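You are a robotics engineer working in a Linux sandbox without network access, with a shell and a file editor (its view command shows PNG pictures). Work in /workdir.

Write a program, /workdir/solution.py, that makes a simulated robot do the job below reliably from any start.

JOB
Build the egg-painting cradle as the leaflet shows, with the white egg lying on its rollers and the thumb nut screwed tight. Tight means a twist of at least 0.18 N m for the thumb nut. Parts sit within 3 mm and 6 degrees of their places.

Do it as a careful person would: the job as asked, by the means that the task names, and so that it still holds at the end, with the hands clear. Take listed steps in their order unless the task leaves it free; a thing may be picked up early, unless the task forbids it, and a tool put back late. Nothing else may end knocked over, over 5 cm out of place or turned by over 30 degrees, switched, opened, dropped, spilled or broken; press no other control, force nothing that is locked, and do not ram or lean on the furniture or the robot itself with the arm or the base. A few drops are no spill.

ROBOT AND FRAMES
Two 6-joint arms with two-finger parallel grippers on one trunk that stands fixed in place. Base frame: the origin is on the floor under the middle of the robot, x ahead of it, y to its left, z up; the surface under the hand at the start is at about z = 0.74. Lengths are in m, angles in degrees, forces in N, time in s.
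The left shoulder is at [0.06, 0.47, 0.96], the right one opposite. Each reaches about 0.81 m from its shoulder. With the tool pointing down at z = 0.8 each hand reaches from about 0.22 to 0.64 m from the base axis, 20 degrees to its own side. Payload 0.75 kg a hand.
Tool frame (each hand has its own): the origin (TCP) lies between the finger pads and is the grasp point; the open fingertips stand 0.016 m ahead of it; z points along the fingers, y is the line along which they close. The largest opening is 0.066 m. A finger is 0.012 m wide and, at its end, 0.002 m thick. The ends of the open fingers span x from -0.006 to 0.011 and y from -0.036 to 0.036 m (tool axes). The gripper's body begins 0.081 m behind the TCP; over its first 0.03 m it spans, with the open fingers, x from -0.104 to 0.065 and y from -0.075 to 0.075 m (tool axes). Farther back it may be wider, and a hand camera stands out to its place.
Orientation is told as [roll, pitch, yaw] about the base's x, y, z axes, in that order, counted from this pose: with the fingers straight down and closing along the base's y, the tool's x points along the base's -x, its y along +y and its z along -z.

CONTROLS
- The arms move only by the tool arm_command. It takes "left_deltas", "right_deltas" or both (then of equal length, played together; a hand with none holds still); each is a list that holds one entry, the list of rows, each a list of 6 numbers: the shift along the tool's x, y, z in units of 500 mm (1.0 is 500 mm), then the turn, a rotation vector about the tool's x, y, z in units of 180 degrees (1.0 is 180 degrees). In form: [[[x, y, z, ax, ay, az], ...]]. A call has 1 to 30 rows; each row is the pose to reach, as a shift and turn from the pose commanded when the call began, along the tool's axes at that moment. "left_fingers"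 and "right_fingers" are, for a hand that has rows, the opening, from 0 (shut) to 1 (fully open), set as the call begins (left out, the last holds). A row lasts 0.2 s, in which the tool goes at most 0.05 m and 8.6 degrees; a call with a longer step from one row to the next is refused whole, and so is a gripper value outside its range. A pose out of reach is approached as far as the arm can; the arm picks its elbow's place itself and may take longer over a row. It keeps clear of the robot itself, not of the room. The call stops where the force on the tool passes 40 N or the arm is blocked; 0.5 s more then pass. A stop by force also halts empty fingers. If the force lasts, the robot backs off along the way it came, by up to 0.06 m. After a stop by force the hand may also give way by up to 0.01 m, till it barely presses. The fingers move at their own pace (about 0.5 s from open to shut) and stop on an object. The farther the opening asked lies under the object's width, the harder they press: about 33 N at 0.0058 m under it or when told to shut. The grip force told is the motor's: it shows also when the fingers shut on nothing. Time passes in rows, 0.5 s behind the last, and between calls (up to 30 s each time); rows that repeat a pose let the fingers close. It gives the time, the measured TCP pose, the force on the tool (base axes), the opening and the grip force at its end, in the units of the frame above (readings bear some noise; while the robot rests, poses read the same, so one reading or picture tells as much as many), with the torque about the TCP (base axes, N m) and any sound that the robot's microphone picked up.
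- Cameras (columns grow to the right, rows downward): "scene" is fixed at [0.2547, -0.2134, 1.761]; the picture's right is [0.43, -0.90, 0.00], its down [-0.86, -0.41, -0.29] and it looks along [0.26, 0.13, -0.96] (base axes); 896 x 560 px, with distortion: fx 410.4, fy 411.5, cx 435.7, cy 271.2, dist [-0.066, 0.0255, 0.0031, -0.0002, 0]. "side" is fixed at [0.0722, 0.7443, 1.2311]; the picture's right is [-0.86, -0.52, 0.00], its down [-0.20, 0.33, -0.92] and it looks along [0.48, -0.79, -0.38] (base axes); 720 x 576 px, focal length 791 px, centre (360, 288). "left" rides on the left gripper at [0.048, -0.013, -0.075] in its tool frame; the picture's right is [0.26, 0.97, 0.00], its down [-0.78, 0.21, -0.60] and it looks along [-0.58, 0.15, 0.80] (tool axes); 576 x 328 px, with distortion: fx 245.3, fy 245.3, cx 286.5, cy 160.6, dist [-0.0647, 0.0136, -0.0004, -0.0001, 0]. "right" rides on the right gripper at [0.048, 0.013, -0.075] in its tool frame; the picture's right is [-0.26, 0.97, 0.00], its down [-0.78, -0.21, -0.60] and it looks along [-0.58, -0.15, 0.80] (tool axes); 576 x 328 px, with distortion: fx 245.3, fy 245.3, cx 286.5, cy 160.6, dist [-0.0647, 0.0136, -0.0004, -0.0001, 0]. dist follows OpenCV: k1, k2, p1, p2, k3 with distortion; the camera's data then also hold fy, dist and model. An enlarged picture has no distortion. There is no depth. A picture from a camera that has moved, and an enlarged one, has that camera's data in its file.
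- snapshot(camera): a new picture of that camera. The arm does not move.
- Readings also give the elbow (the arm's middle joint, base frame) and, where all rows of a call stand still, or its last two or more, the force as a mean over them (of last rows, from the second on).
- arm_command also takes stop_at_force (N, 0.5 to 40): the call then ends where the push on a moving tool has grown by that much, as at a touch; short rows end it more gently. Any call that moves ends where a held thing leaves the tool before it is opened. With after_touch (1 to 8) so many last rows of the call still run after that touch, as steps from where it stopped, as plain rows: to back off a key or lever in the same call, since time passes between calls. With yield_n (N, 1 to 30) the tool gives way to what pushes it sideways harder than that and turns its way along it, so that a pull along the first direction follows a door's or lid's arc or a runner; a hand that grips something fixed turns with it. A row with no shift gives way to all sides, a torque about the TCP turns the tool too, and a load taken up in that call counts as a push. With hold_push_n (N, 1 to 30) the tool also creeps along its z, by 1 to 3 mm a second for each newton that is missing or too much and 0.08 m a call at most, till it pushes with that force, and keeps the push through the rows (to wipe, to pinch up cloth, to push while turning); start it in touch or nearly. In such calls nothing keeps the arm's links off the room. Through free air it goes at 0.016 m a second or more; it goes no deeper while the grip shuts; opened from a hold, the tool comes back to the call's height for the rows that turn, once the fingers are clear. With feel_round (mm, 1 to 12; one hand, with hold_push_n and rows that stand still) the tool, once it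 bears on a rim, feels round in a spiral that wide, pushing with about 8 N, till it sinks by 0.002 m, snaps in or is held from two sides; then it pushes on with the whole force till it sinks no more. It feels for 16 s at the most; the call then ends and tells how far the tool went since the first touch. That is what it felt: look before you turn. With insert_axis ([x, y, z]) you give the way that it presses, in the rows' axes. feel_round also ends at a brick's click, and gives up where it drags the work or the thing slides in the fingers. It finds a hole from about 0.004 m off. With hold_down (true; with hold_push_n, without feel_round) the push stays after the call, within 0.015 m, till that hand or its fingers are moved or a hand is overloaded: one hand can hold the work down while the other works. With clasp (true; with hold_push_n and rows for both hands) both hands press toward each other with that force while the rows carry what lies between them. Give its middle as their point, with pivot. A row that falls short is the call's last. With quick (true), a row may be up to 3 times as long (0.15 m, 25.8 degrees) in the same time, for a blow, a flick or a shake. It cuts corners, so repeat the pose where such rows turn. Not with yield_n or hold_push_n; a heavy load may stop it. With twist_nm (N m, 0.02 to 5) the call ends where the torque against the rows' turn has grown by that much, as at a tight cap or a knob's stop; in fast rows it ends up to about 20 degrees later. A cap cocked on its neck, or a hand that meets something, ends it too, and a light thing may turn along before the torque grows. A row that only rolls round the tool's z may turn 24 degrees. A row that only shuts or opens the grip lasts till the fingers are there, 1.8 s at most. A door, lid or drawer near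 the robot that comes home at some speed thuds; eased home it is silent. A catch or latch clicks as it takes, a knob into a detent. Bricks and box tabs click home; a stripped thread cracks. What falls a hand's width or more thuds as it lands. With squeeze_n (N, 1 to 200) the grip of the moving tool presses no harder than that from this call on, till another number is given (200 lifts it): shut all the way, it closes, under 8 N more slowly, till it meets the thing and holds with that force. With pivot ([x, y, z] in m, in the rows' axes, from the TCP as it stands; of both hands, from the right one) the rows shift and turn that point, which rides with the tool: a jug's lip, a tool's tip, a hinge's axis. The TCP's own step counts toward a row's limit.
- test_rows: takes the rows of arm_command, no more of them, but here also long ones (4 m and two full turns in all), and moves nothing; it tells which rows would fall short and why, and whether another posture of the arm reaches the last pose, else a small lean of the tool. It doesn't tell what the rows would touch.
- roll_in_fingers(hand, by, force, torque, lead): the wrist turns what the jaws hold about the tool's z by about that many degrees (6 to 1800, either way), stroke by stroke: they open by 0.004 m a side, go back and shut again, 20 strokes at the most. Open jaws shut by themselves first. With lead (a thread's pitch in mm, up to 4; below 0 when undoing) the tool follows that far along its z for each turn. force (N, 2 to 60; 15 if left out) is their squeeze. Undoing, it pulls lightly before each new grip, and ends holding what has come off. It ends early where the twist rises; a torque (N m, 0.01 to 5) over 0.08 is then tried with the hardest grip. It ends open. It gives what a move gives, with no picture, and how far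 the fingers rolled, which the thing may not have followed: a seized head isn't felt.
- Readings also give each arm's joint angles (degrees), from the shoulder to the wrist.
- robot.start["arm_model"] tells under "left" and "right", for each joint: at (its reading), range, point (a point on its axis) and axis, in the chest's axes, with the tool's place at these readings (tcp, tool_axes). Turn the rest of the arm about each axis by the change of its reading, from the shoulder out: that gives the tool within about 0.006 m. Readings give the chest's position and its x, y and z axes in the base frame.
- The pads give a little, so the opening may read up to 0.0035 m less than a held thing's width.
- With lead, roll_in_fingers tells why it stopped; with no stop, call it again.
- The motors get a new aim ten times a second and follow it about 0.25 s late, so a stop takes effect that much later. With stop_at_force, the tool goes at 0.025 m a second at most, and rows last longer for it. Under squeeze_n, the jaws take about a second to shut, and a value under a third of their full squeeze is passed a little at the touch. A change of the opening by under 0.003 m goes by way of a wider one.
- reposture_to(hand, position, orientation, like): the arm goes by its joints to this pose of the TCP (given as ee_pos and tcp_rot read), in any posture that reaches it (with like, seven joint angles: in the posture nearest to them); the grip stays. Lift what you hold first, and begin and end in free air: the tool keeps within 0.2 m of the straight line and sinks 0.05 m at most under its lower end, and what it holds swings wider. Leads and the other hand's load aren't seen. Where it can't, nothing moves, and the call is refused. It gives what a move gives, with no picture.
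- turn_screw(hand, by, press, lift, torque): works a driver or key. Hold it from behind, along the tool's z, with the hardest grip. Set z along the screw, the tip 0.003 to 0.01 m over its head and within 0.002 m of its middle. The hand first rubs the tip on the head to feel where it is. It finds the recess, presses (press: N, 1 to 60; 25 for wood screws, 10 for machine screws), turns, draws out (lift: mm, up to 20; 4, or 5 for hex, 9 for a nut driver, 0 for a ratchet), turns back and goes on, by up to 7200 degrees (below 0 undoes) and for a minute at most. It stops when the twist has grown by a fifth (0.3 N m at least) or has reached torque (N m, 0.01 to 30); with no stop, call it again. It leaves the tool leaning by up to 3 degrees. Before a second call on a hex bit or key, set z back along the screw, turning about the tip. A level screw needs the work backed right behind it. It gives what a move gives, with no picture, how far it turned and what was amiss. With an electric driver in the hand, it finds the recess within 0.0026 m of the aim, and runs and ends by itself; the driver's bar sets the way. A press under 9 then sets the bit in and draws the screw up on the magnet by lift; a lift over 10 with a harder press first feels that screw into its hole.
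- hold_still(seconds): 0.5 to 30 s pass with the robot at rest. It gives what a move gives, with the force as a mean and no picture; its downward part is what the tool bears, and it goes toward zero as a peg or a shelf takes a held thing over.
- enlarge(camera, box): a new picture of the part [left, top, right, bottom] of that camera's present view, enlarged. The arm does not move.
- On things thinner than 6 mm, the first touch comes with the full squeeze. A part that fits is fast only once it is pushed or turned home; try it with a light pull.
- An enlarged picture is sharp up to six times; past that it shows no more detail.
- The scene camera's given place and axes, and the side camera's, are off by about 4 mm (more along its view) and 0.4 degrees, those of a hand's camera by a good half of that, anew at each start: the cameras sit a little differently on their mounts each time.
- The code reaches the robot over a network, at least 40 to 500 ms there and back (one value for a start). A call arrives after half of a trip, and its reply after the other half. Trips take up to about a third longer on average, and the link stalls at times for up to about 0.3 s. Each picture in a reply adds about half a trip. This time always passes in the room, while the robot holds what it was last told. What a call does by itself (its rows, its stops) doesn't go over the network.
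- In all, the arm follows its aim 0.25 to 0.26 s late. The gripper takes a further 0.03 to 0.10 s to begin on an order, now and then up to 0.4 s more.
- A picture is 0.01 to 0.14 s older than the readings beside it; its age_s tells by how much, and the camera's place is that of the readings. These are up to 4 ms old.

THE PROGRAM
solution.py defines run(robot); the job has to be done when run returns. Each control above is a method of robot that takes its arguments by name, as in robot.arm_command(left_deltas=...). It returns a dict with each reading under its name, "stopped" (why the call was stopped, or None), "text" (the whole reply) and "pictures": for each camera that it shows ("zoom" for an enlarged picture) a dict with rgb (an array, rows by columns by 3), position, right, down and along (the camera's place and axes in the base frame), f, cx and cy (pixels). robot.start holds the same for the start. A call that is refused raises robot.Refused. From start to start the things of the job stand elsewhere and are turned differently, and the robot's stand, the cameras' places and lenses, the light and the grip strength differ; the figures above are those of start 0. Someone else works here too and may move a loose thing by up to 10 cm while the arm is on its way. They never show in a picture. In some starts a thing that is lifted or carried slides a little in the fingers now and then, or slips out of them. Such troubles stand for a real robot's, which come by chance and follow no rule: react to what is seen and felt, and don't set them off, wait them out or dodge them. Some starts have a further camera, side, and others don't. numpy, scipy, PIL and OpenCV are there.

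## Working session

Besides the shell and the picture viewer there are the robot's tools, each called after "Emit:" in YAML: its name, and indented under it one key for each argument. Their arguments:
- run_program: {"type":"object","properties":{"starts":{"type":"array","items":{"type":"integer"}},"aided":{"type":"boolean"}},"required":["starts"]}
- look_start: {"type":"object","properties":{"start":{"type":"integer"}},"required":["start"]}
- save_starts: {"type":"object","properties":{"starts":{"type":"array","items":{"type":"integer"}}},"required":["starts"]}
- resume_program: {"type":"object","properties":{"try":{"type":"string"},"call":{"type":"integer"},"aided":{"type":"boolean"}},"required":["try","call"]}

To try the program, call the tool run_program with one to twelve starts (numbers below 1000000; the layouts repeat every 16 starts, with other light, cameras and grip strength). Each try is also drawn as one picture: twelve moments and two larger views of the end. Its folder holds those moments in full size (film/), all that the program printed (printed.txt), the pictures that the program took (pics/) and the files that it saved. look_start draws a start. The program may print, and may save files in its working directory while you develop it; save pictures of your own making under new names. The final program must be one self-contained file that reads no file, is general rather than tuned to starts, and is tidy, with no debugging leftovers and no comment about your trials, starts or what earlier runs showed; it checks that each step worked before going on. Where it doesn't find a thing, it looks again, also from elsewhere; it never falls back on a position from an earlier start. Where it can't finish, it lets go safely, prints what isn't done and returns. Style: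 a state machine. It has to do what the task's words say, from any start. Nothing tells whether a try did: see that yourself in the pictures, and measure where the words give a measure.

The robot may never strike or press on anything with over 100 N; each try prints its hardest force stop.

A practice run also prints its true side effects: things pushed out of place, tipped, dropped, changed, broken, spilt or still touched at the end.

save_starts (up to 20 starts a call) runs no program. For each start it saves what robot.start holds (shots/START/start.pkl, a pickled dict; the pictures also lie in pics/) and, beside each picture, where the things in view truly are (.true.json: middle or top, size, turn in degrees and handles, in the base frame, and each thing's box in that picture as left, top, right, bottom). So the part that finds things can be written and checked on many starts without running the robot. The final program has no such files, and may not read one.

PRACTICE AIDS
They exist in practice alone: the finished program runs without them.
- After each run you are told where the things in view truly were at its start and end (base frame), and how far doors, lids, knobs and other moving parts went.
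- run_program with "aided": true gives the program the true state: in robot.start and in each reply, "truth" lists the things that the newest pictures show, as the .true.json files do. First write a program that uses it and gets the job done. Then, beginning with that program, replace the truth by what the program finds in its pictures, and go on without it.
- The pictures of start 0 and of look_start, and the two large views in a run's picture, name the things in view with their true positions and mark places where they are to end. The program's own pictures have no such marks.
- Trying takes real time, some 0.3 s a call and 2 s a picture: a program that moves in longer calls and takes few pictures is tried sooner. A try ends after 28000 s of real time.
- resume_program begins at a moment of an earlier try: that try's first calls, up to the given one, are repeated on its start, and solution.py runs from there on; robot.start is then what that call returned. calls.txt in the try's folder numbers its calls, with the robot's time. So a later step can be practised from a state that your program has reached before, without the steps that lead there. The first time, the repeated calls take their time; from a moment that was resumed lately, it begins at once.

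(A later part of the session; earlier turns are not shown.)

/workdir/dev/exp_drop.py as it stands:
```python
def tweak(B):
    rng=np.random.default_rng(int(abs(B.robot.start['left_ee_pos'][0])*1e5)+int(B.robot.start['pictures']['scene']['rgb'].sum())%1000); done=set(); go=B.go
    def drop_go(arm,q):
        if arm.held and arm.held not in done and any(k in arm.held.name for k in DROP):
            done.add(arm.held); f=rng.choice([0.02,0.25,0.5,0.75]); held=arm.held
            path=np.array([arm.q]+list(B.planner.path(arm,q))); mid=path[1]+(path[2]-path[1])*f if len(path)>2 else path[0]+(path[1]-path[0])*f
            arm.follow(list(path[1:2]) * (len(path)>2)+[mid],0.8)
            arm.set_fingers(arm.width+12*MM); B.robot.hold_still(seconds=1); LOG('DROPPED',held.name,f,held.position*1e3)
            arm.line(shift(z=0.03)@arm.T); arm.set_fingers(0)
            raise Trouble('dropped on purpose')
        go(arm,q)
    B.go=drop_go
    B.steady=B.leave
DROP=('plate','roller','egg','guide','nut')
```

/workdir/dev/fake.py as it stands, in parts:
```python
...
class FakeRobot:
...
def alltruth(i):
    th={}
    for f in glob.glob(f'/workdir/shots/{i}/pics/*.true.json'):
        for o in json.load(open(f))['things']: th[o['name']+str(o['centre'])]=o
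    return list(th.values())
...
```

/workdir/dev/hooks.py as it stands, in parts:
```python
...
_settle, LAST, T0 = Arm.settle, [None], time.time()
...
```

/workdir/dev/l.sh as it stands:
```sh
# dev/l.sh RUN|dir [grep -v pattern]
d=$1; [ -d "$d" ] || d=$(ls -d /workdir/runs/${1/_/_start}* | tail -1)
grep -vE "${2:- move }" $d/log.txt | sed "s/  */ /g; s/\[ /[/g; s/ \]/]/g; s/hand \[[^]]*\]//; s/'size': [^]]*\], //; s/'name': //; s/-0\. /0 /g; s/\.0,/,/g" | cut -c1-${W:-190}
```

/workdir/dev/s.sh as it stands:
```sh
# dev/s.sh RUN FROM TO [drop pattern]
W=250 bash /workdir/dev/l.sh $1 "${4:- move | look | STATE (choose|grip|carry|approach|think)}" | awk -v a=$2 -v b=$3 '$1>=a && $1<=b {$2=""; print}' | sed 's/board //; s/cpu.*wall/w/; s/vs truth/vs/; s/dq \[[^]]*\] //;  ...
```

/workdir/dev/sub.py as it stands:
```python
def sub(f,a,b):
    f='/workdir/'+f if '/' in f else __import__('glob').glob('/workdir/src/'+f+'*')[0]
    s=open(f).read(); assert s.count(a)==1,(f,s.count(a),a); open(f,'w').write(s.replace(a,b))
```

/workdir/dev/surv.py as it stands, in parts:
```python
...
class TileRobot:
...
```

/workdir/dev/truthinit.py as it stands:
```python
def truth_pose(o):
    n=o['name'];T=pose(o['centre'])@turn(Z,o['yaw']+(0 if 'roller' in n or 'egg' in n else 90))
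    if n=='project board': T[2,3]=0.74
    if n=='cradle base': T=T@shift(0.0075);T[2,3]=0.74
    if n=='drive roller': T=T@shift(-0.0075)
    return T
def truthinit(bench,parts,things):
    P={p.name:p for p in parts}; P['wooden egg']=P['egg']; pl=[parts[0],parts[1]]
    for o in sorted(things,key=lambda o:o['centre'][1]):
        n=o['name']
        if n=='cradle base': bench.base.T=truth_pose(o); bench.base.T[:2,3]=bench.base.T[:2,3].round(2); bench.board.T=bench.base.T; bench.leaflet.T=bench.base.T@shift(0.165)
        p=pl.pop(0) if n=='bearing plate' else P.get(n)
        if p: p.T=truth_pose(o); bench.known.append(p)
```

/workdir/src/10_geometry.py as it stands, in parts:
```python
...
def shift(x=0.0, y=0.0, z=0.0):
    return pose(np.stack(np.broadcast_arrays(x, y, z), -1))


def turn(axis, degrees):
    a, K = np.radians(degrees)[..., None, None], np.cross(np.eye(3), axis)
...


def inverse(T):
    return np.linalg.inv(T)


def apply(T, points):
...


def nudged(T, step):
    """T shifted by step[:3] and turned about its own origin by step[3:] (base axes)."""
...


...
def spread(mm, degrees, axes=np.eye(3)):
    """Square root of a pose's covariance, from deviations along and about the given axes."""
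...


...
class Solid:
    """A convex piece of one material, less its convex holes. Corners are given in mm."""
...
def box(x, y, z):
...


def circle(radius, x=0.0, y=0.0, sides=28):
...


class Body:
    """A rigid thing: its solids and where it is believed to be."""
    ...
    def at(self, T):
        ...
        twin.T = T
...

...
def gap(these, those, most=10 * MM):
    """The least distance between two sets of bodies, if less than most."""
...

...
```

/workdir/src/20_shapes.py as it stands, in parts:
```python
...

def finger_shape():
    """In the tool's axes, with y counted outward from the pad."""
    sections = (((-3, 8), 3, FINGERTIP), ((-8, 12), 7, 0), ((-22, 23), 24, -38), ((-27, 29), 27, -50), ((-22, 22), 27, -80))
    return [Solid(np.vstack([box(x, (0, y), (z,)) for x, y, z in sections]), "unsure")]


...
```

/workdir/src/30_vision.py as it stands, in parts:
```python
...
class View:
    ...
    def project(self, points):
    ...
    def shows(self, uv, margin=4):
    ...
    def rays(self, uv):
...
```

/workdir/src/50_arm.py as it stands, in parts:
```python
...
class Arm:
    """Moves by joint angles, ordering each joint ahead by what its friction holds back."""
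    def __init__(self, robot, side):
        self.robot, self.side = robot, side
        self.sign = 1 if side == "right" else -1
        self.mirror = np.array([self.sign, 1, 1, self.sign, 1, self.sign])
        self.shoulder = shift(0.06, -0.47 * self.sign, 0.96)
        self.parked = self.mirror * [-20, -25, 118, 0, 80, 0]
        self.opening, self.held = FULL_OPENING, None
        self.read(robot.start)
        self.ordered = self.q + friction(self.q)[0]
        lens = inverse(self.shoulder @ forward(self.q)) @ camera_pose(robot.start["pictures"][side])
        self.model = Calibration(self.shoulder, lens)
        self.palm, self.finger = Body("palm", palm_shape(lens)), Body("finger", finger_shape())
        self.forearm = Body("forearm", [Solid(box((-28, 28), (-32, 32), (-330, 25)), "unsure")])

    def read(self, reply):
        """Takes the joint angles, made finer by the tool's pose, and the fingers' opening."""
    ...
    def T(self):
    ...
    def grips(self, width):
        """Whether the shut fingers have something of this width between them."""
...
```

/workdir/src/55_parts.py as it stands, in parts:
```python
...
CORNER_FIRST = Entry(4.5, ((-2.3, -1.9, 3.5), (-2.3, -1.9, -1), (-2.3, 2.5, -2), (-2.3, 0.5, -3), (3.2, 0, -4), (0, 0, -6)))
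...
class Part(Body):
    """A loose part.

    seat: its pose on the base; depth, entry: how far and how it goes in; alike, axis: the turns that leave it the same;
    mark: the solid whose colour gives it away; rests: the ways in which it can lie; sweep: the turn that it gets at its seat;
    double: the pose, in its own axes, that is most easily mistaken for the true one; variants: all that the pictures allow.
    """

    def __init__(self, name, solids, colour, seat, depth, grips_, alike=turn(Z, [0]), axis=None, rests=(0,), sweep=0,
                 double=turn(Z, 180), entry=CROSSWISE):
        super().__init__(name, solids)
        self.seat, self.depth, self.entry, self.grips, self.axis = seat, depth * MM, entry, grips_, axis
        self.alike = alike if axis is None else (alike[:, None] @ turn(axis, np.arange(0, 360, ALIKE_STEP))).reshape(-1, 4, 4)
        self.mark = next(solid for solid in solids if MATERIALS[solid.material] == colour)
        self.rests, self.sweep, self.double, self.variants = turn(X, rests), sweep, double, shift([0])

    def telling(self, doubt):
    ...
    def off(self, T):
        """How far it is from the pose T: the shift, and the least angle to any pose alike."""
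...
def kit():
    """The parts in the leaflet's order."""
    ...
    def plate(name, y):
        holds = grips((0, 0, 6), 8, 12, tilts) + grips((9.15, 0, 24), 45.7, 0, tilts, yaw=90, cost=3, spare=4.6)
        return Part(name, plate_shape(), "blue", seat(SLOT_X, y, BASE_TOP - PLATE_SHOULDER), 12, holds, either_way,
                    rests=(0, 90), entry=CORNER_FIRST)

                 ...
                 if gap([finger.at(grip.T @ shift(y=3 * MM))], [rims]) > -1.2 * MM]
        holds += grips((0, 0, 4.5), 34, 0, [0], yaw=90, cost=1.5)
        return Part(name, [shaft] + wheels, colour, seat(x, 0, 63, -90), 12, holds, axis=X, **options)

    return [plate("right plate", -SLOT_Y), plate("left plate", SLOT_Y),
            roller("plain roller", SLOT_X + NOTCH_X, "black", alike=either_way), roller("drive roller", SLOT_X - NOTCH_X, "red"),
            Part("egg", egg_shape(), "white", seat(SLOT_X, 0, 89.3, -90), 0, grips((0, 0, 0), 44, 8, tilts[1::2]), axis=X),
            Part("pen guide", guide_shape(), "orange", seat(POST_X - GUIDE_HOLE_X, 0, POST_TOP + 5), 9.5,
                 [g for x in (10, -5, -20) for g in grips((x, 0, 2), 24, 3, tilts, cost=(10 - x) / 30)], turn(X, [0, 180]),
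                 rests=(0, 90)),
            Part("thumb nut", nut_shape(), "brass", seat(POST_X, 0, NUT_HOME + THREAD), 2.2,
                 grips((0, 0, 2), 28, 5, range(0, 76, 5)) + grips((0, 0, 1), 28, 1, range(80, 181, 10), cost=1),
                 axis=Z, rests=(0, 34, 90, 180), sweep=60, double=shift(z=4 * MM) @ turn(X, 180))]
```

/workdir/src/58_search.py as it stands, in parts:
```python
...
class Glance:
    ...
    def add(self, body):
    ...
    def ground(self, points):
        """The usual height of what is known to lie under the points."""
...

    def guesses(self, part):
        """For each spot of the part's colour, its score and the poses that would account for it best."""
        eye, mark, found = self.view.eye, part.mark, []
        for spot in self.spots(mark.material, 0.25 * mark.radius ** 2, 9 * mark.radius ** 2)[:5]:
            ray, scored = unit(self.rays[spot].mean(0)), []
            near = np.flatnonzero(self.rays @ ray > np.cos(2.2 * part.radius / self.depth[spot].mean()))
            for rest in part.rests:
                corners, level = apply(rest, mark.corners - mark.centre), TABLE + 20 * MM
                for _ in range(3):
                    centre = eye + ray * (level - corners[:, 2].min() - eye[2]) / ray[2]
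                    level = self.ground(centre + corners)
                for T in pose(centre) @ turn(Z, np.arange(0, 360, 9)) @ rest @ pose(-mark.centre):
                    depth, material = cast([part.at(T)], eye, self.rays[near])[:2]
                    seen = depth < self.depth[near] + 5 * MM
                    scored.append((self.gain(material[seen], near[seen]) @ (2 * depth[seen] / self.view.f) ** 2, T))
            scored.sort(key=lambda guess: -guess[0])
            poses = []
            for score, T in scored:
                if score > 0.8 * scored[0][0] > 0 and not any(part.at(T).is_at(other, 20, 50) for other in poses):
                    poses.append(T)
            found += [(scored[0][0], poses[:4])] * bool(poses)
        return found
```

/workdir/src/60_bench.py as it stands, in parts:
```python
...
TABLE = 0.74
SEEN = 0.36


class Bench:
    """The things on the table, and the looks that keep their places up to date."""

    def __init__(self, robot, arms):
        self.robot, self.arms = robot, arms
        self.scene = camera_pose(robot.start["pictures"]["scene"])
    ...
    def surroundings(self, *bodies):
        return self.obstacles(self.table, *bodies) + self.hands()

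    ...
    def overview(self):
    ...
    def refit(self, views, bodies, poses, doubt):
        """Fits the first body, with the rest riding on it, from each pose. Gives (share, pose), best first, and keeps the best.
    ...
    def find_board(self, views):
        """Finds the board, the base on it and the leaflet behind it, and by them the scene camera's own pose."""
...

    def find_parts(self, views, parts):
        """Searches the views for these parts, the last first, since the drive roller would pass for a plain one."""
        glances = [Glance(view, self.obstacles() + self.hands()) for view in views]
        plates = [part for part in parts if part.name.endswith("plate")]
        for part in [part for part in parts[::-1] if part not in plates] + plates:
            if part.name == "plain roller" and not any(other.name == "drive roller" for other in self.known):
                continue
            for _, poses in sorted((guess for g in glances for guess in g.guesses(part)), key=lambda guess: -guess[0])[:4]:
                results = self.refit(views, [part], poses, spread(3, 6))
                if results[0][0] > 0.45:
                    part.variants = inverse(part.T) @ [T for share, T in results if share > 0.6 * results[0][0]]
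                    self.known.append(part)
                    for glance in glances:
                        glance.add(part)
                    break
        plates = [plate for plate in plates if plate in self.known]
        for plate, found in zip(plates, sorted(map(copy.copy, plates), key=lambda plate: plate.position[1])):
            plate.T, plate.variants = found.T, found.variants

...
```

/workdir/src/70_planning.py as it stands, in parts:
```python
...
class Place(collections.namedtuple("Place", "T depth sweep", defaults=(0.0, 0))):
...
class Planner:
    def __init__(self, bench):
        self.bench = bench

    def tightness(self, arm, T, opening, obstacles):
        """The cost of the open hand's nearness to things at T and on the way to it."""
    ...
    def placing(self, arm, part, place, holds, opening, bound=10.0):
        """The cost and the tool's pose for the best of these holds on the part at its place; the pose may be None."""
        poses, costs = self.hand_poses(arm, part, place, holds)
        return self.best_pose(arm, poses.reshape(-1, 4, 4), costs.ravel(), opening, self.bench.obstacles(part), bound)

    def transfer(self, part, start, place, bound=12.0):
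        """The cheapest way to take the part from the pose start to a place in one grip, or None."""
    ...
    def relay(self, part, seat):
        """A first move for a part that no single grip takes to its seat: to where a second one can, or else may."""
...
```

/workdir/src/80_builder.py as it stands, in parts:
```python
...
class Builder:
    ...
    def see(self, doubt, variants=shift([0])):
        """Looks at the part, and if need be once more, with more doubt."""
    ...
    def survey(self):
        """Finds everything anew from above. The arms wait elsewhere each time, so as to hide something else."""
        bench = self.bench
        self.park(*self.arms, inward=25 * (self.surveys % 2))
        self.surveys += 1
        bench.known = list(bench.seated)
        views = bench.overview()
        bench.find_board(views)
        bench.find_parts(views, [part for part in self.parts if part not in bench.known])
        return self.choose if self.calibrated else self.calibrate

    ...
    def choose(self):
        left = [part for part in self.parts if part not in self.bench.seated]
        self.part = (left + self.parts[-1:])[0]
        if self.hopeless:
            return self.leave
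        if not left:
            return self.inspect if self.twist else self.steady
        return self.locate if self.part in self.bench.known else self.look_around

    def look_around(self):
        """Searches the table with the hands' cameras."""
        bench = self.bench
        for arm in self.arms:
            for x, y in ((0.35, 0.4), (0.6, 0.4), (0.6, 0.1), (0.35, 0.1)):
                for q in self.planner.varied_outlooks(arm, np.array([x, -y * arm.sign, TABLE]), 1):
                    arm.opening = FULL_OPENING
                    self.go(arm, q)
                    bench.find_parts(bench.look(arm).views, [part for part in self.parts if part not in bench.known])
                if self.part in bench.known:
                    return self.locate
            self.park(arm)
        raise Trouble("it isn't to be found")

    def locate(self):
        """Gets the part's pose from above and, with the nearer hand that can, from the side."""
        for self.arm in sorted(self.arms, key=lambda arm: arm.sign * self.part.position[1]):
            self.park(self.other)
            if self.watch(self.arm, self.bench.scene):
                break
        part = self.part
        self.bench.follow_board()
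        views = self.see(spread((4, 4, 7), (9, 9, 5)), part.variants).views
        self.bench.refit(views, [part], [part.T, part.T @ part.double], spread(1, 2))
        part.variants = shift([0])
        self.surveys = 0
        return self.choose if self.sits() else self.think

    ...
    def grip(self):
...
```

View /tmp/m.png

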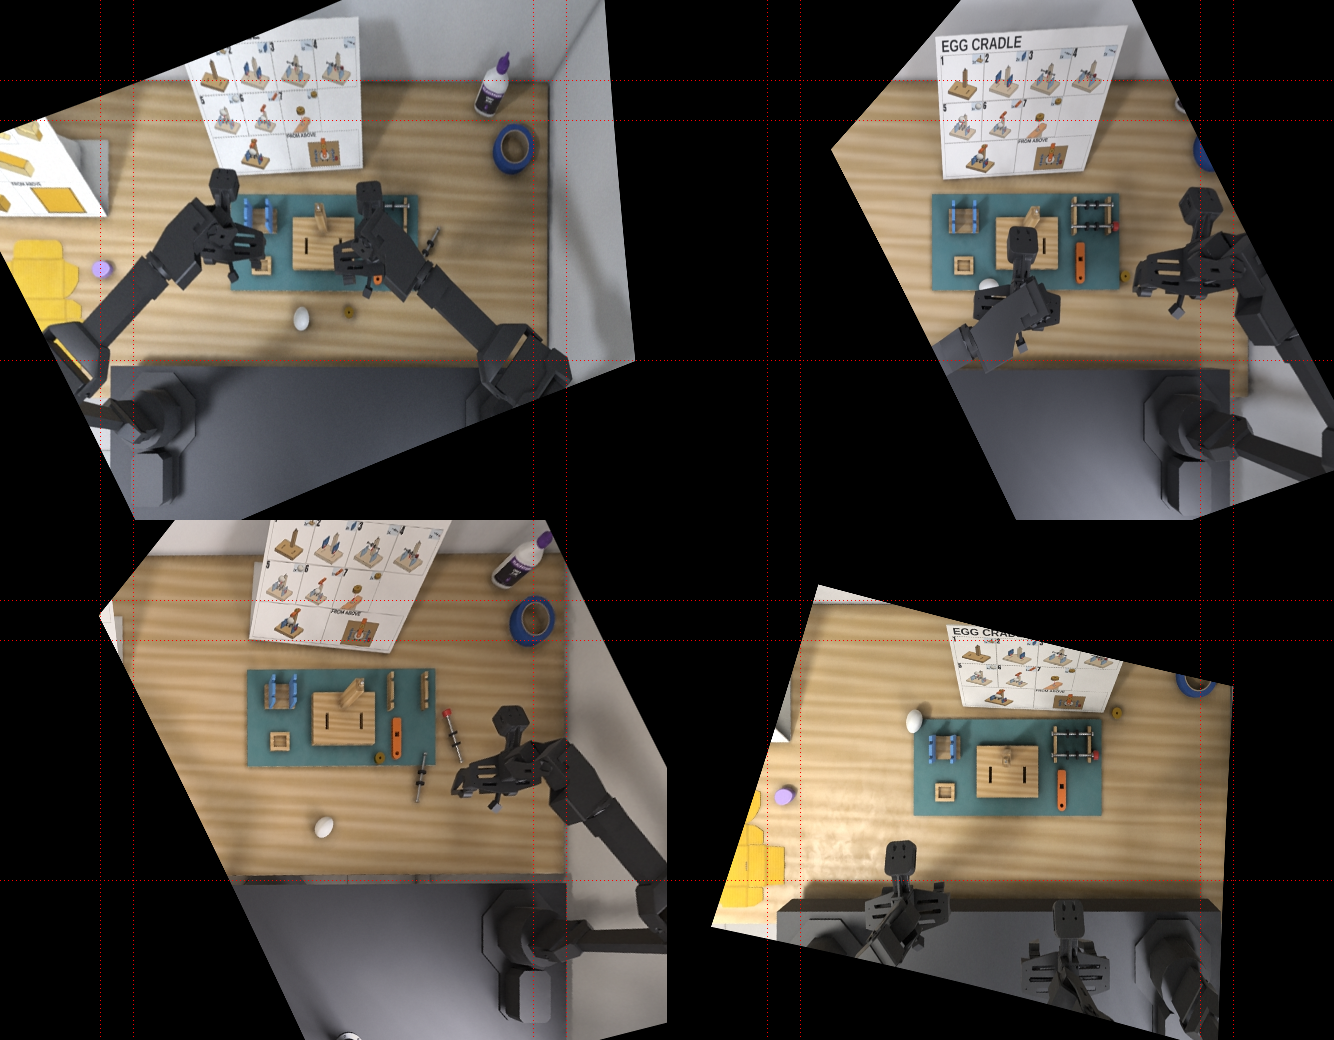

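```bash
cd /workdir
for r in 74 77 70 68 78 79; do echo == $r; grep -E "found \[" runs/025_start$r/log.txt | grep -oE "^[0-9]+|'(right|left) plate', \[[^]]*\]" | tr '\n' ' ' | sed "s/ plate', //g; s/\.0//g; s/'right/R/g; s/'left/L/g" | cut -c1-420; echo; done; cat dev/surv.py; python3 - <<'EOF'
import pickle,numpy as np
print([tuple(np.round(pickle.load(open(f'/workdir/shots/{n}/start.pkl','rb'))['pictures']['scene']['position'],2).tolist()) for n in range(16)])
EOF
```

```text
== 74
5 R[695, -485, 756] L[544, 187, 764] 50 R[544, 187, 764] L[544, 248, 765] 87 R[694, -487, 756] L[476, -319, 744] 93 R[476, -319, 744] L[544, 248, 764] 186 L[695, -486, 756] 192 213 234 L[699, -493, 741] 240 L[700, -492, 741] 246 L[694, -486, 756] 252 

== 77
5 R[596, 184, 763] L[596, 245, 763] 79 R[596, 245, 763] 161 183 L[671, 82, 764] 200 L[671, 82, 764] 212 238 273 306 L[667, 81, 763] 

== 70
5 R[540, 91, 764] L[540, 153, 764] 78 R[677, -586, 755] L[540, 153, 764] 84 R[677, -586, 755] L[540, 153, 764] 90 R[611, 57, 763] L[540, 153, 764] 113 R[685, -594, 740] L[540, 153, 764] 119 R[684, -582, 755] L[540, 153, 764] 125 R[609, 57, 762] L[540, 153, 764] 143 R[609, 57, 762] L[540, 153, 764] 

== 68
5 R[601, 194, 763] L[601, 255, 764] 79 R[667, 83, 760] L[601, 255, 763] 93 R[667, 83, 760] L[600, 255, 763] 105 R[667, 83, 760] L[601, 255, 763] 117 R[667, 83, 760] L[601, 255, 763] 129 R[667, 83, 760] L[600, 255, 763] 

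== 78
5 R[548, 139, 764] L[547, 200, 764] 80 R[546, 200, 764] 251 282 308 339 368 399 443 L[629, 146, 750] 535 627 717 811 824 836 848 860 

== 79
5 R[596, 143, 764] L[596, 203, 764] 82 R[388, 87, 748] L[595, 204, 764] 95 R[388, 87, 748] L[595, 204, 764] 107 R[388, 87, 748] L[595, 204, 763] 119 R[388, 87, 748] L[595, 204, 764] 

"""offline stand-in for the robot: enlarge() is made from the tiles of run 018"""
exec(open('/workdir/dev/lib.py').read())
exec(open('/workdir/dev/truthinit.py').read())
STARTS=[17,18,19,20,21,22,23,25,26,27,28,31]
class TileRobot:
    def __init__(s,i):
        d=f'/workdir/runs/018_start{i}'; s.start=pickle.load(open(d+'/start.pkl','rb'))
        s.pics=[loadpic(f) for f in sorted(glob.glob(d+'/pics/*zoom.png'))]
        s.log,s.looks,s.moves=pickle.load(open(d+'/log.pkl','rb'))
        snap=pickle.load(open(d+'/snap.pkl','rb')); p=dict(snap['pictures']['scene'])
        s.truth=list({o['name']+str(o['centre']):o for r in [s.start,snap]+[l[3] for l in s.log] for o in r.get('truth') or []}.values())
        K=np.array([[p['f'],0,p['cx']-.5],[0,p['fy'],p['cy']-.5],[0,0,1]]); K2=K.copy(); K2[1,1]=p['f']
        p['rgb']=cv2.undistort(p['rgb'],K,np.array(p['dist'],float),None,K2); s.whole=p; s.K=K; s.dist=np.array(p['dist'],float)
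    def enlarge(s,camera,box):
        c=cv2.undistortPoints(np.array([[[box[0],box[1]]],[[box[2],box[3]]]],float),s.K,s.dist)[:,0]
        f=min(np.array([896,563])/(c[1]-c[0])); cx,cy=np.array([448,281.5])-f*c.mean(0)
        out=np.zeros((563,896,3),np.uint8)
        for p in [s.whole]+sorted(s.pics[:8],key=lambda p:-np.hypot((448-p['cx'])/p['f']-c.mean(0)[0],(281.5-p['cy'])/p['f']-c.mean(0)[1])):
            k=f/p['f']; A=np.array([[k,0,cx-.5-k*(p['cx']-.5)],[0,k,cy-.5-k*(p['cy']-.5)]])
            if k<0.45: continue
            m=cv2.warpAffine(np.ones(p['rgb'].shape[:2],np.float32),A,(896,563))>0.99
            out[m]=cv2.warpAffine(p['rgb'],A,(896,563),flags=cv2.INTER_CUBIC,borderMode=cv2.BORDER_REPLICATE)[m]
        return {'pictures':{'zoom':dict(rgb=out,f=f,cx=cx,cy=cy)}}
[(0.25, -0.21, 1.76), (0.06, -0.24, 2.08), (0.3, -0.3, 1.69), (0.23, 0.31, 1.75), (0.28, 0.15, 1.78), (0.71, -0.28, 2.11), (0.25, 0.14, 1.7), (0.12, -0.27, 2.05), (0.64, -0.06, 1.77), (0.16, 0.1, 1.96), (0.14, -0.1, 1.8), (0.27, -0.16, 1.87), (0.19, 0.48, 1.94), (0.15, 0.51, 1.91), (-0.05, 0.17, 1.89), (0.07, 0.34, 1.87)]
```

```bash
cd /workdir && cat dev/fake.py | head -30; cat dev/ov.py; bash dev/s.sh 025_79 80 95; ls runs/025_start79/*.pkl | tr '\n' ' ' | sed 's/runs.025_start79.//g'; python3 dev/ov.py 025_79 91; cp /tmp/m.png /tmp/m1.png;  bash dev/s.sh 025_78 808 826
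```

```text
exec(open('/workdir/dev/lib.py').read())
class FakeRobot:
    def __init__(s,i): s.start=pickle.load(open(f'/workdir/shots/{i}/start.pkl','rb'))
def alltruth(i):
    th={}
    for f in glob.glob(f'/workdir/shots/{i}/pics/*.true.json'):
        for o in json.load(open(f))['things']: th[o['name']+str(o['centre'])]=o
    return list(th.values())
exec(open('/workdir/dev/truthinit.py').read())
"""python3 dev/ov.py RUNDIR call... : overlays of the looks that ended at these calls (or plain pictures)"""
exec(open('/workdir/dev/fake.py').read())
import os
d=sys.argv[1]; d=d if '/' in d else '/workdir/runs/'+d.replace('_','_start')
log,LOOKS,MOVES=pickle.load(open(d+'/log.pkl','rb'))
r=FakeRobot(0); a=Arm(r,'left'); b=Bench(r,[a]); B={x.name:x for x in kit()+[b.table,b.board,b.base,b.leaflet,a.palm,a.finger,a.forearm]}
PIC=dict(zip([l[0] for l in log if l[1]=='enlarge'][::-1],sorted(glob.glob(d+'/pics/*zoom.png'),key=lambda f:int(f.split('/')[-1].split('_')[0]))[::-1]))
if os.path.exists('/tmp/m.png'): os.remove('/tmp/m.png')
H=int(os.environ.get('H',400)); ims=[]
for n in map(int,sys.argv[2:]):
    L=[l for l in LOOKS if l[0]==n]
    if not L:
        im=cv2.imread(PIC[n]); ims.append(cv2.resize(im,None,fx=H/im.shape[0],fy=H/im.shape[0],interpolation=cv2.INTER_AREA)); continue
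    _,tag,vs,bs,os_=L[-1]
    for k,T in vs:
        p=loadpic(PIC[k]); v=View(p,T)
        ims.append(draw(v,[B[n].at(T) for n,T in bs],[B[n].at(T) for n,T in os_ if n in B],H/p['rgb'].shape[0])[:H])
W=int(os.environ.get('W',1560)); rows=[[]]
for im in ims:
    if sum(i.shape[1] for i in rows[-1])+im.shape[1]>W: rows.append([])
    rows[-1].append(cv2.resize(im,(im.shape[1],H)))
rows=[np.hstack(r) for r in rows if r]; W=max(r.shape[1] for r in rows)
cv2.imwrite('/tmp/m.png',np.vstack([np.pad(r,((0,0),(0,W-r.shape[1]),(0,0))) for r in rows]))
82 found [540.4 -13.9 740.] ('thumb nut', [405, -284, 750.0]) ('pen guide', [486, -174, 751.0]) ('egg', [363, 13, 763.0]) ('drive roller', [399, -152,
82 STATE locate right plate w 150
91 refit right plate 0.83/0/747.9 0.51/180/746.8
91 off [-137.9 150.5 -35.1] 108.1 w 65.9 vs [1.0 6.5 0.8] 90
91 refit right plate 0.84/0/747.8 0.83/0/747.8
91 TROUBLE no hand can get at it
91 STATE recover right plate w 181
91 STATE survey right plate w 181
95 found [540.4 -13.9 740.] ('thumb nut', [407, -284, 747.0]) ('pen guide', [486, -174, 751.0]) ('egg', [363, 13, 763.0]) ('drive roller', [399, -152,
95 STATE locate right plate w 199
approach54.pkl carry65.pkl choose107.pkl choose119.pkl choose46.pkl choose82.pkl choose95.pkl log.pkl recover103.pkl recover115.pkl recover127.pkl recover75.pkl recover91.pkl start.pkl survey0.pkl survey103.pkl survey115.pkl survey78.pkl survey91.pkl 811 found [492.4 -19.6 740.] ('thumb nut', [276, -25, 747.0]) ('pen guide', [484, -130, 753.0])
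811 STATE locate pen guide w 1488
820 refit pen guide 0.68/0/751.3 0.46/180/751.3
820 off [-31.1 -110.6 -119.7] 1.2 w 65.9 vs [5.1 0.1 0.2] 91
820 refit pen guide 0.68/0/751.3 0.48/180/751.3
820 TROUBLE no hand can get at it
820 STATE recover pen guide w 1512
820 STATE survey pen guide w 1512
824 found [492.5 -19.6 740.] ('thumb nut', [276, -25, 747.0]) ('pen guide', [483, -130, 753.0])
824 STATE locate pen guide w 1527
```

```bash
cd /workdir && cat > /tmp/e.py <<'EOF'
exec(open('/workdir/dev/sub.py').read())
sub('20','''def finger_shape():''','''def fence_shape():
    """The room on either side of the deck, which the cameras hardly see and where there may be walls."""
    return [Solid(box((-200, 1200), (600 * s, 900 * s), (700, 1700)), "unsure") for s in (-1, 1)]


def finger_shape():''')
sub('50','[-20, -25, 118, 0, 80, 0]','[-5, -25, 118, 0, 80, 0]')
sub('80','inward=25 *','inward=35 *')
f='/workdir/src/70_planning.py'; a=open(f).read()
a=a.replace('self.bench.obstacles(','self.obstacles(')
a=a.replace('''        self.bench = bench

''','''        self.bench, self.fences = bench, [Body("fence", [solid]) for solid in fence_shape()]

    def obstacles(self, *but):
        return self.bench.obstacles(*but) + self.fences

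''')
open(f,'w').write(a)
sub('55','''        holds = grips((0, 0, 6), 8, 12, tilts) + grips((9.15, 0, 24), 45.7, 0, tilts, yaw=90, cost=3, spare=4.6)
''','''        holds = (grips((0, 0, 6), 8, 12, tilts) + grips((0, 0, 0), 8, 6, range(90, 271, 15), cost=1)
                 + grips((9.15, 0, 24), 45.7, 0, range(-130, 131, 5), yaw=90, cost=3, spare=4.6)
                 + grips((0, 0, -24), 40, 1, range(50, 151, 10), yaw=90, cost=1.5, spare=10))
''')
sub('55','''rests=(0, 90), entry=CORNER_FIRST)''','''rests=((90, 0), (0, 45), (0, 90), (180, 0)), entry=CORNER_FIRST)''')
sub('55','''                 rests=(0, 90)),''','''                 rests=((90, 0),)),''')
sub('55','rests=(0, 34, 90, 180)','rests=((34, 0), (90, 0), (180, 0))')
sub('55','rests=(0,)','rests=()')
sub('55','''        self.rests, self.sweep, self.double, self.variants = turn(X, rests), sweep, double, shift([0])
''','''        self.rests = [turn(X, roll) @ turn(Y, pitch) for roll, pitch in ((0, 0), *rests)]
        self.sweep, self.double, self.variants = sweep, double, shift([0])
''')
sub('55','rests: the ways in which it can lie;','rests: the other ways in which it can lie;')
sub('55','''for x in (10, -5, -20) for g in grips((x, 0, 2), 24, 3, tilts, cost=(10 - x) / 30)]''','''for x in (40, 10, -5, -20, -38) for g in grips((x, 0, 2), 24, 3, tilts, cost=abs(10 - x) / 30)]''')
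sub('58','level = self.ground(centre + corners)','level = self.ground(centre + corners * [0.7, 0.7, 1])')
EOF
python3 /tmp/e.py
cat > dev/drops.py <<'EOF'
"""python3 dev/drops.py PART N SEED : planner on random dropped poses"""
exec(open('/workdir/dev/fake.py').read())
import time
np.set_printoptions(precision=0,suppress=True)
K,N=int(sys.argv[1]),int(sys.argv[2]); rng=np.random.default_rng(int(sys.argv[3])); ok=0; T0=time.time(); worst=0
for n in range(N):
    L=int(rng.integers(16)); r=FakeRobot(L); arms=[Arm(r,s) for s in('left','right')]; b=Bench(r,arms); parts=kit(); th=alltruth(L)
    if glob.glob(f'/workdir/runs/018_start{L+16}'): th=pickle.load(open(f'/workdir/runs/018_start{L+16}/start.pkl','rb'))['truth']
    truthinit(b,parts,th); b.leaflet.T=shift(.01)@b.leaflet.T; P=Planner(b)
    for p in parts[:K]: p.T=b.base.T@p.seat; b.seated.append(p)
    p=parts[K]; k=rng.choice(len(p.rests),p={5:[.03,.6,.05,.27,.05],4:[.25,.25,.1,.4],2:[.85,.15],1:[1]}[len(p.rests)]); rest=p.rests[k]
    while True:
        x,y,yaw=rng.uniform(-.22,.15),rng.uniform(-.35,.35),rng.uniform(0,360)
        h=.026 if -.06<x<.01 and abs(y)<.08 else .006 if abs(x)<.125 and abs(y)<.285 else 0
        p.T=b.board.T@shift(x,y,h-apply(rest,p.cloud)[:,2].min())@turn(Z,yaw)@rest
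        if gap([p],b.obstacles(p))>-.0005: break
    seat=Place(b.base.T@p.seat,p.depth,p.sweep); chain_=[]
    for _ in range(4):
        t=time.time(); plan=P.transfer(p,p.T,seat)
        if plan: ok+=1; chain_.append('S%.1f'%plan.cost); break
        plan=P.relay(p,seat) or hasattr(P,'dragging') and P.dragging(p,seat); worst=max(worst,time.time()-t)
        if not plan: break
        chain_.append('w%.0f/%.1f'%(plan.grip.width*1e3,plan.cost)); p.T=plan.place.T
    if not chain_ or chain_[-1][0]!='S' or len(chain_)>2: print('L',L,'rest',k,np.array([x,y])*1e3,round(yaw),*chain_,flush=True)
print(p.name,ok,'of',N,'%.0f s, worst %.0f'%(time.time()-T0,worst))
EOF
export OPENBLAS_NUM_THREADS=1; (timeout 570 python3 dev/drops.py 0 30 0 > /tmp/d0.txt 2>&1 & (for k in 5 6 4 3; do timeout 140 python3 dev/drops.py $k 25 1; done) > /tmp/d1.txt 2>&1; wait); cat /tmp/d0.txt /tmp/d1.txt
```

```text
L 13 rest 1 [-205. -338.] 293 w40/2.9 w8/1.7 S1.4
L 10 rest 1 [123. -42.] 344
L 10 rest 1 [-6. 72.] 346 w40/1.8 w40/1.7 w40/1.7 w40/1.7
L 1 rest 1 [103. -19.] 329
L 11 rest 1 [ 92. -53.] 353
right plate 26 of 30 90 s, worst 10
L 7 rest 1 [-167.  314.] 112
L 11 rest 0 [111. -54.] 212
L 11 rest 0 [ 149. -180.] 92
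L 13 rest 1 [-146.  342.] 273
pen guide 21 of 25 37 s, worst 8
L 8 rest 1 [ 86. -64.] 198
L 3 rest 1 [91.  7.] 184
L 3 rest 0 [91.  7.] 184
egg 24 of 25 33 s, worst 13
drive roller 25 of 25 35 s, worst 0
```

```bash
cd /workdir && cat > /tmp/e.py <<'EOF'
exec(open('/workdir/dev/sub.py').read())
sub('55','''for x in (40, 10, -5, -20, -38) for g in grips((x, 0, 2), 24, 3, tilts, cost=abs(10 - x) / 30)], turn(X, [0, 180]),
                 rests=((90, 0),)),''','''for x in (40, 10, -5, -20, -38) for g in grips((x, 0, 2), 24, 3, tilts, cost=abs(10 - x) / 30)]
                 + [g._replace(T=turn(X, 90) @ g.T) for g in grips((-10, 0, 6), 10, 2, tilts[::3], cost=2)],
                 turn(X, [0, 180]), rests=((45, 0), (90, 0))),''')
sub('58','''    def guesses(self, part):
        """For each spot of the part's colour, its score and the poses that would account for it best."""
''','''    def guesses(self, part):
        """For each spot of the part's colour and size, its score and the poses that would account for it best."""
''')
sub('58','''            near = np.flatnonzero(self.rays @ ray > np.cos(2.2 * part.radius / self.depth[spot].mean()))
''','''            size = part.radius / self.depth[spot].mean()
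            if cv2.minEnclosingCircle(self.view.project(eye + self.rays[spot]).astype(np.float32))[1] > 1.2 * size * self.view.f:
                continue
            near = np.flatnonzero(self.rays @ ray > np.cos(2.2 * size))
''')
sub('58','poses[:4]','poses[:5]')
sub('60','''            for _, poses in sorted((guess for g in glances for guess in g.guesses(part)), key=lambda guess: -guess[0])[:4]:
                results = self.refit(views, [part], poses, spread(3, 6))
                if results[0][0] > 0.45:
                    part.variants = inverse(part.T) @ [T for share, T in results if share > 0.6 * results[0][0]]
                    self.known.append(part)
                    for glance in glances:
                        glance.add(part)
                    break
''','''            guesses = sorted((guess for g in glances for guess in g.guesses(part)), key=lambda guess: -guess[0])[:5]
            if (self.recognise(views, part, [poses for _, poses in guesses])
                    or self.recognise(views, part, [leaning(poses[:2]) for _, poses in guesses[:3]])):
                for glance in glances:
                    glance.add(part)
''')
sub('60','''    def find_parts(self''','''    def recognise(self, views, part, guesses):
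        """Fits the part from each set of poses. It becomes known if the best fit is good, and shows all of it."""
        best = [(0.45, None)]
        for poses in guesses:
            results = self.refit(views, [part], poses, spread(3, 6))
            if results[0][0] > best[0][0] and any(view.shows(view.project(apply(part.T, part.cloud))).all() for view in views):
                best = results
            if best[0][0] > 0.7:
                break
        if best[0][1] is not None:
            part.T = best[0][1]
            part.variants = inverse(part.T) @ [T for share, T in best[:5] if share > 0.6 * best[0][0]]
            self.known.append(part)
        return part in self.known

    def find_parts(self''')
sub('60','''SEEN = 0.36

''','''SEEN = 0.36


def leaning(poses):
    """Each of the poses tipped to six sides, as when a thing lies partly on another."""
    return np.concatenate([nudged(T, np.pad(circle(0.55, sides=6), ((0, 0), (3, 1)))) for T in poses])

''')
sub('80','''        views = self.see(spread((4, 4, 7), (9, 9, 5)), part.variants).views
''','''        if self.setbacks[part]:
            part.variants = np.concatenate([part.variants, inverse(part.T) @ leaning(part.T @ part.variants[:2])])
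        sight = Rotation.align_vectors([self.bench.scene[:3, 3] - part.position], [Z])[0].as_matrix()
        views = self.see(spread((3.5, 3.5, 9), (9, 9, 5), sight), part.variants).views
''')
sub('80','''        return self.locate if self.part in self.bench.known else self.look_around
''','''        return self.locate if self.part in self.bench.known and self.surveys % 4 < 3 else self.look_around
''')
sub('80','''        """Searches the table with the hands' cameras."""
        bench = self.bench
''','''        """Searches the table with the hands' cameras, when the surveys miss the part or keep mistaking it."""
        bench = self.bench
        bench.known = [part for part in bench.known if part is not self.part]
''')
sub('dev/drops.py','2:[.85,.15]','3:[.6,.1,.3]')
EOF
python3 /tmp/e.py
cat > dev/survtest.py <<'EOF'
exec(open('/workdir/dev/surv.py').read())
import time,warnings
warnings.simplefilter('error')
print(Rotation.align_vectors([[0.1,0,1]],[Z])[0].as_matrix()[:,2])
warnings.simplefilter('default')
for i in map(int,sys.argv[1:]):
    r=TileRobot(i); arms=[Arm(r,s) for s in('left','right')]
    for a in arms: a.read([l[3] for l in r.log if l[1]=='arm_command'][1])
    b=Bench(r,arms); parts=kit(); t=time.time(); v=b.overview(); b.find_board(v); b.find_parts(v,parts); dt=time.time()-t
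    b2=Bench(r,arms); tp=kit(); truthinit(b2,tp,r.start['truth']); out=[]
    for p,q in zip(parts,tp):
        if p not in b.known: out.append('MISSING '+p.name); continue
        if q not in b2.known: out.append('?'); continue
        d,a=p.at(b2.board.T@inverse(b.board.T)@p.T).off(q.T); out.append('%.0f,%.0f/%.0f'%(np.linalg.norm(d[:2])*1e3,d[2]*1e3,a))
    print(i,'%.0fs'%dt,*out,flush=True)
EOF
export OPENBLAS_NUM_THREADS=1; (python3 dev/survtest.py 17 18 19 20 21 22 2>&1 | grep -v Resource | tail -7 & python3 dev/survtest.py 23 25 26 27 28 31 2>&1 | grep -v Resource| tail -7; wait); python3 -c "import scipy; print(scipy.__version__)"
```

```text
[0.1 0.  1. ]
23 10s 0,-0/1 0,-1/1 1,0/0 1,3/1 2,1/175 1,-0/2 2,-7/2
25 10s 0,-0/0 0,-0/0 2,-5/1 2,3/5 1,1/11 0,1/1 1,1/178
26 11s 0,-0/1 0,-0/1 2,-5/0 0,1/4 0,1/0 0,1/1 0,0/180
27 11s 0,-0/0 0,-0/1 0,0/0 1,-0/0 2,1/177 0,1/1 1,-0/180
28 11s 0,0/0 0,-0/0 1,0/0 1,0/1 0,0/2 1,-0/0 1,0/178
31 10s 0,0/0 0,0/0 2,-3/9 1,-1/1 0,0/3 0,-0/1 2,0/178
[0.1 0.  1. ]
17 10s 0,0/1 0,0/1 1,-1/0 0,-1/1 0,2/24 1,3/1 1,0/180
18 10s 0,-0/1 0,-0/1 1,1/1 3,-6/1 0,2/1 1,0/1 2,-0/178
19 12s 0,0/1 0,-0/1 2,-5/1 1,-1/0 0,1/2 0,0/1 1,1/179
20 11s 1,-1/0 1,-1/1 1,-5/1 1,-1/1 0,1/2 0,5/48 1,-0/180
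21 12s 2,-7/1 1,-1/0 0,1/0 1,0/2 0,1/1 0,1/1 1,0/180
22 10s 0,-1/1 0,-0/1 2,-5/1 1,-5/0 1,1/0 0,-0/1 0,-0/179
1.16.1
```

```bash
cd /workdir && ls && wc -l src/* && cat dev/b.sh && cat dev/build.py
```

```text
dev
pics
runs
shots
solution.py
src
start0
   19 src/00_head.py
  198 src/10_geometry.py
   97 src/20_shapes.py
  210 src/30_vision.py
  100 src/40_kinematics.py
  135 src/50_arm.py
   88 src/55_parts.py
   68 src/58_search.py
  162 src/60_bench.py
  176 src/70_planning.py
  426 src/80_builder.py
 1679 total
# sh dev/b.sh [RUNDIR STATE CALL]  (extra experiment code: EXP=file)
cd /workdir; echo > /tmp/resume.py; [ -n "$1" ] && echo "RESUME = ('$1', '$2', $3)" > /tmp/resume.py
python3 dev/build.py dev/hooks.py dev/truthinit.py /tmp/resume.py $EXP
"""python3 dev/build.py [extra.py ...]: src + extras -> solution.py"""
import glob,sys
fs=sorted(glob.glob('/workdir/src/*.py'))+sys.argv[1:]
open('/workdir/solution.py','w').write('\n\n'.join(open(f).read() for f in fs))
```

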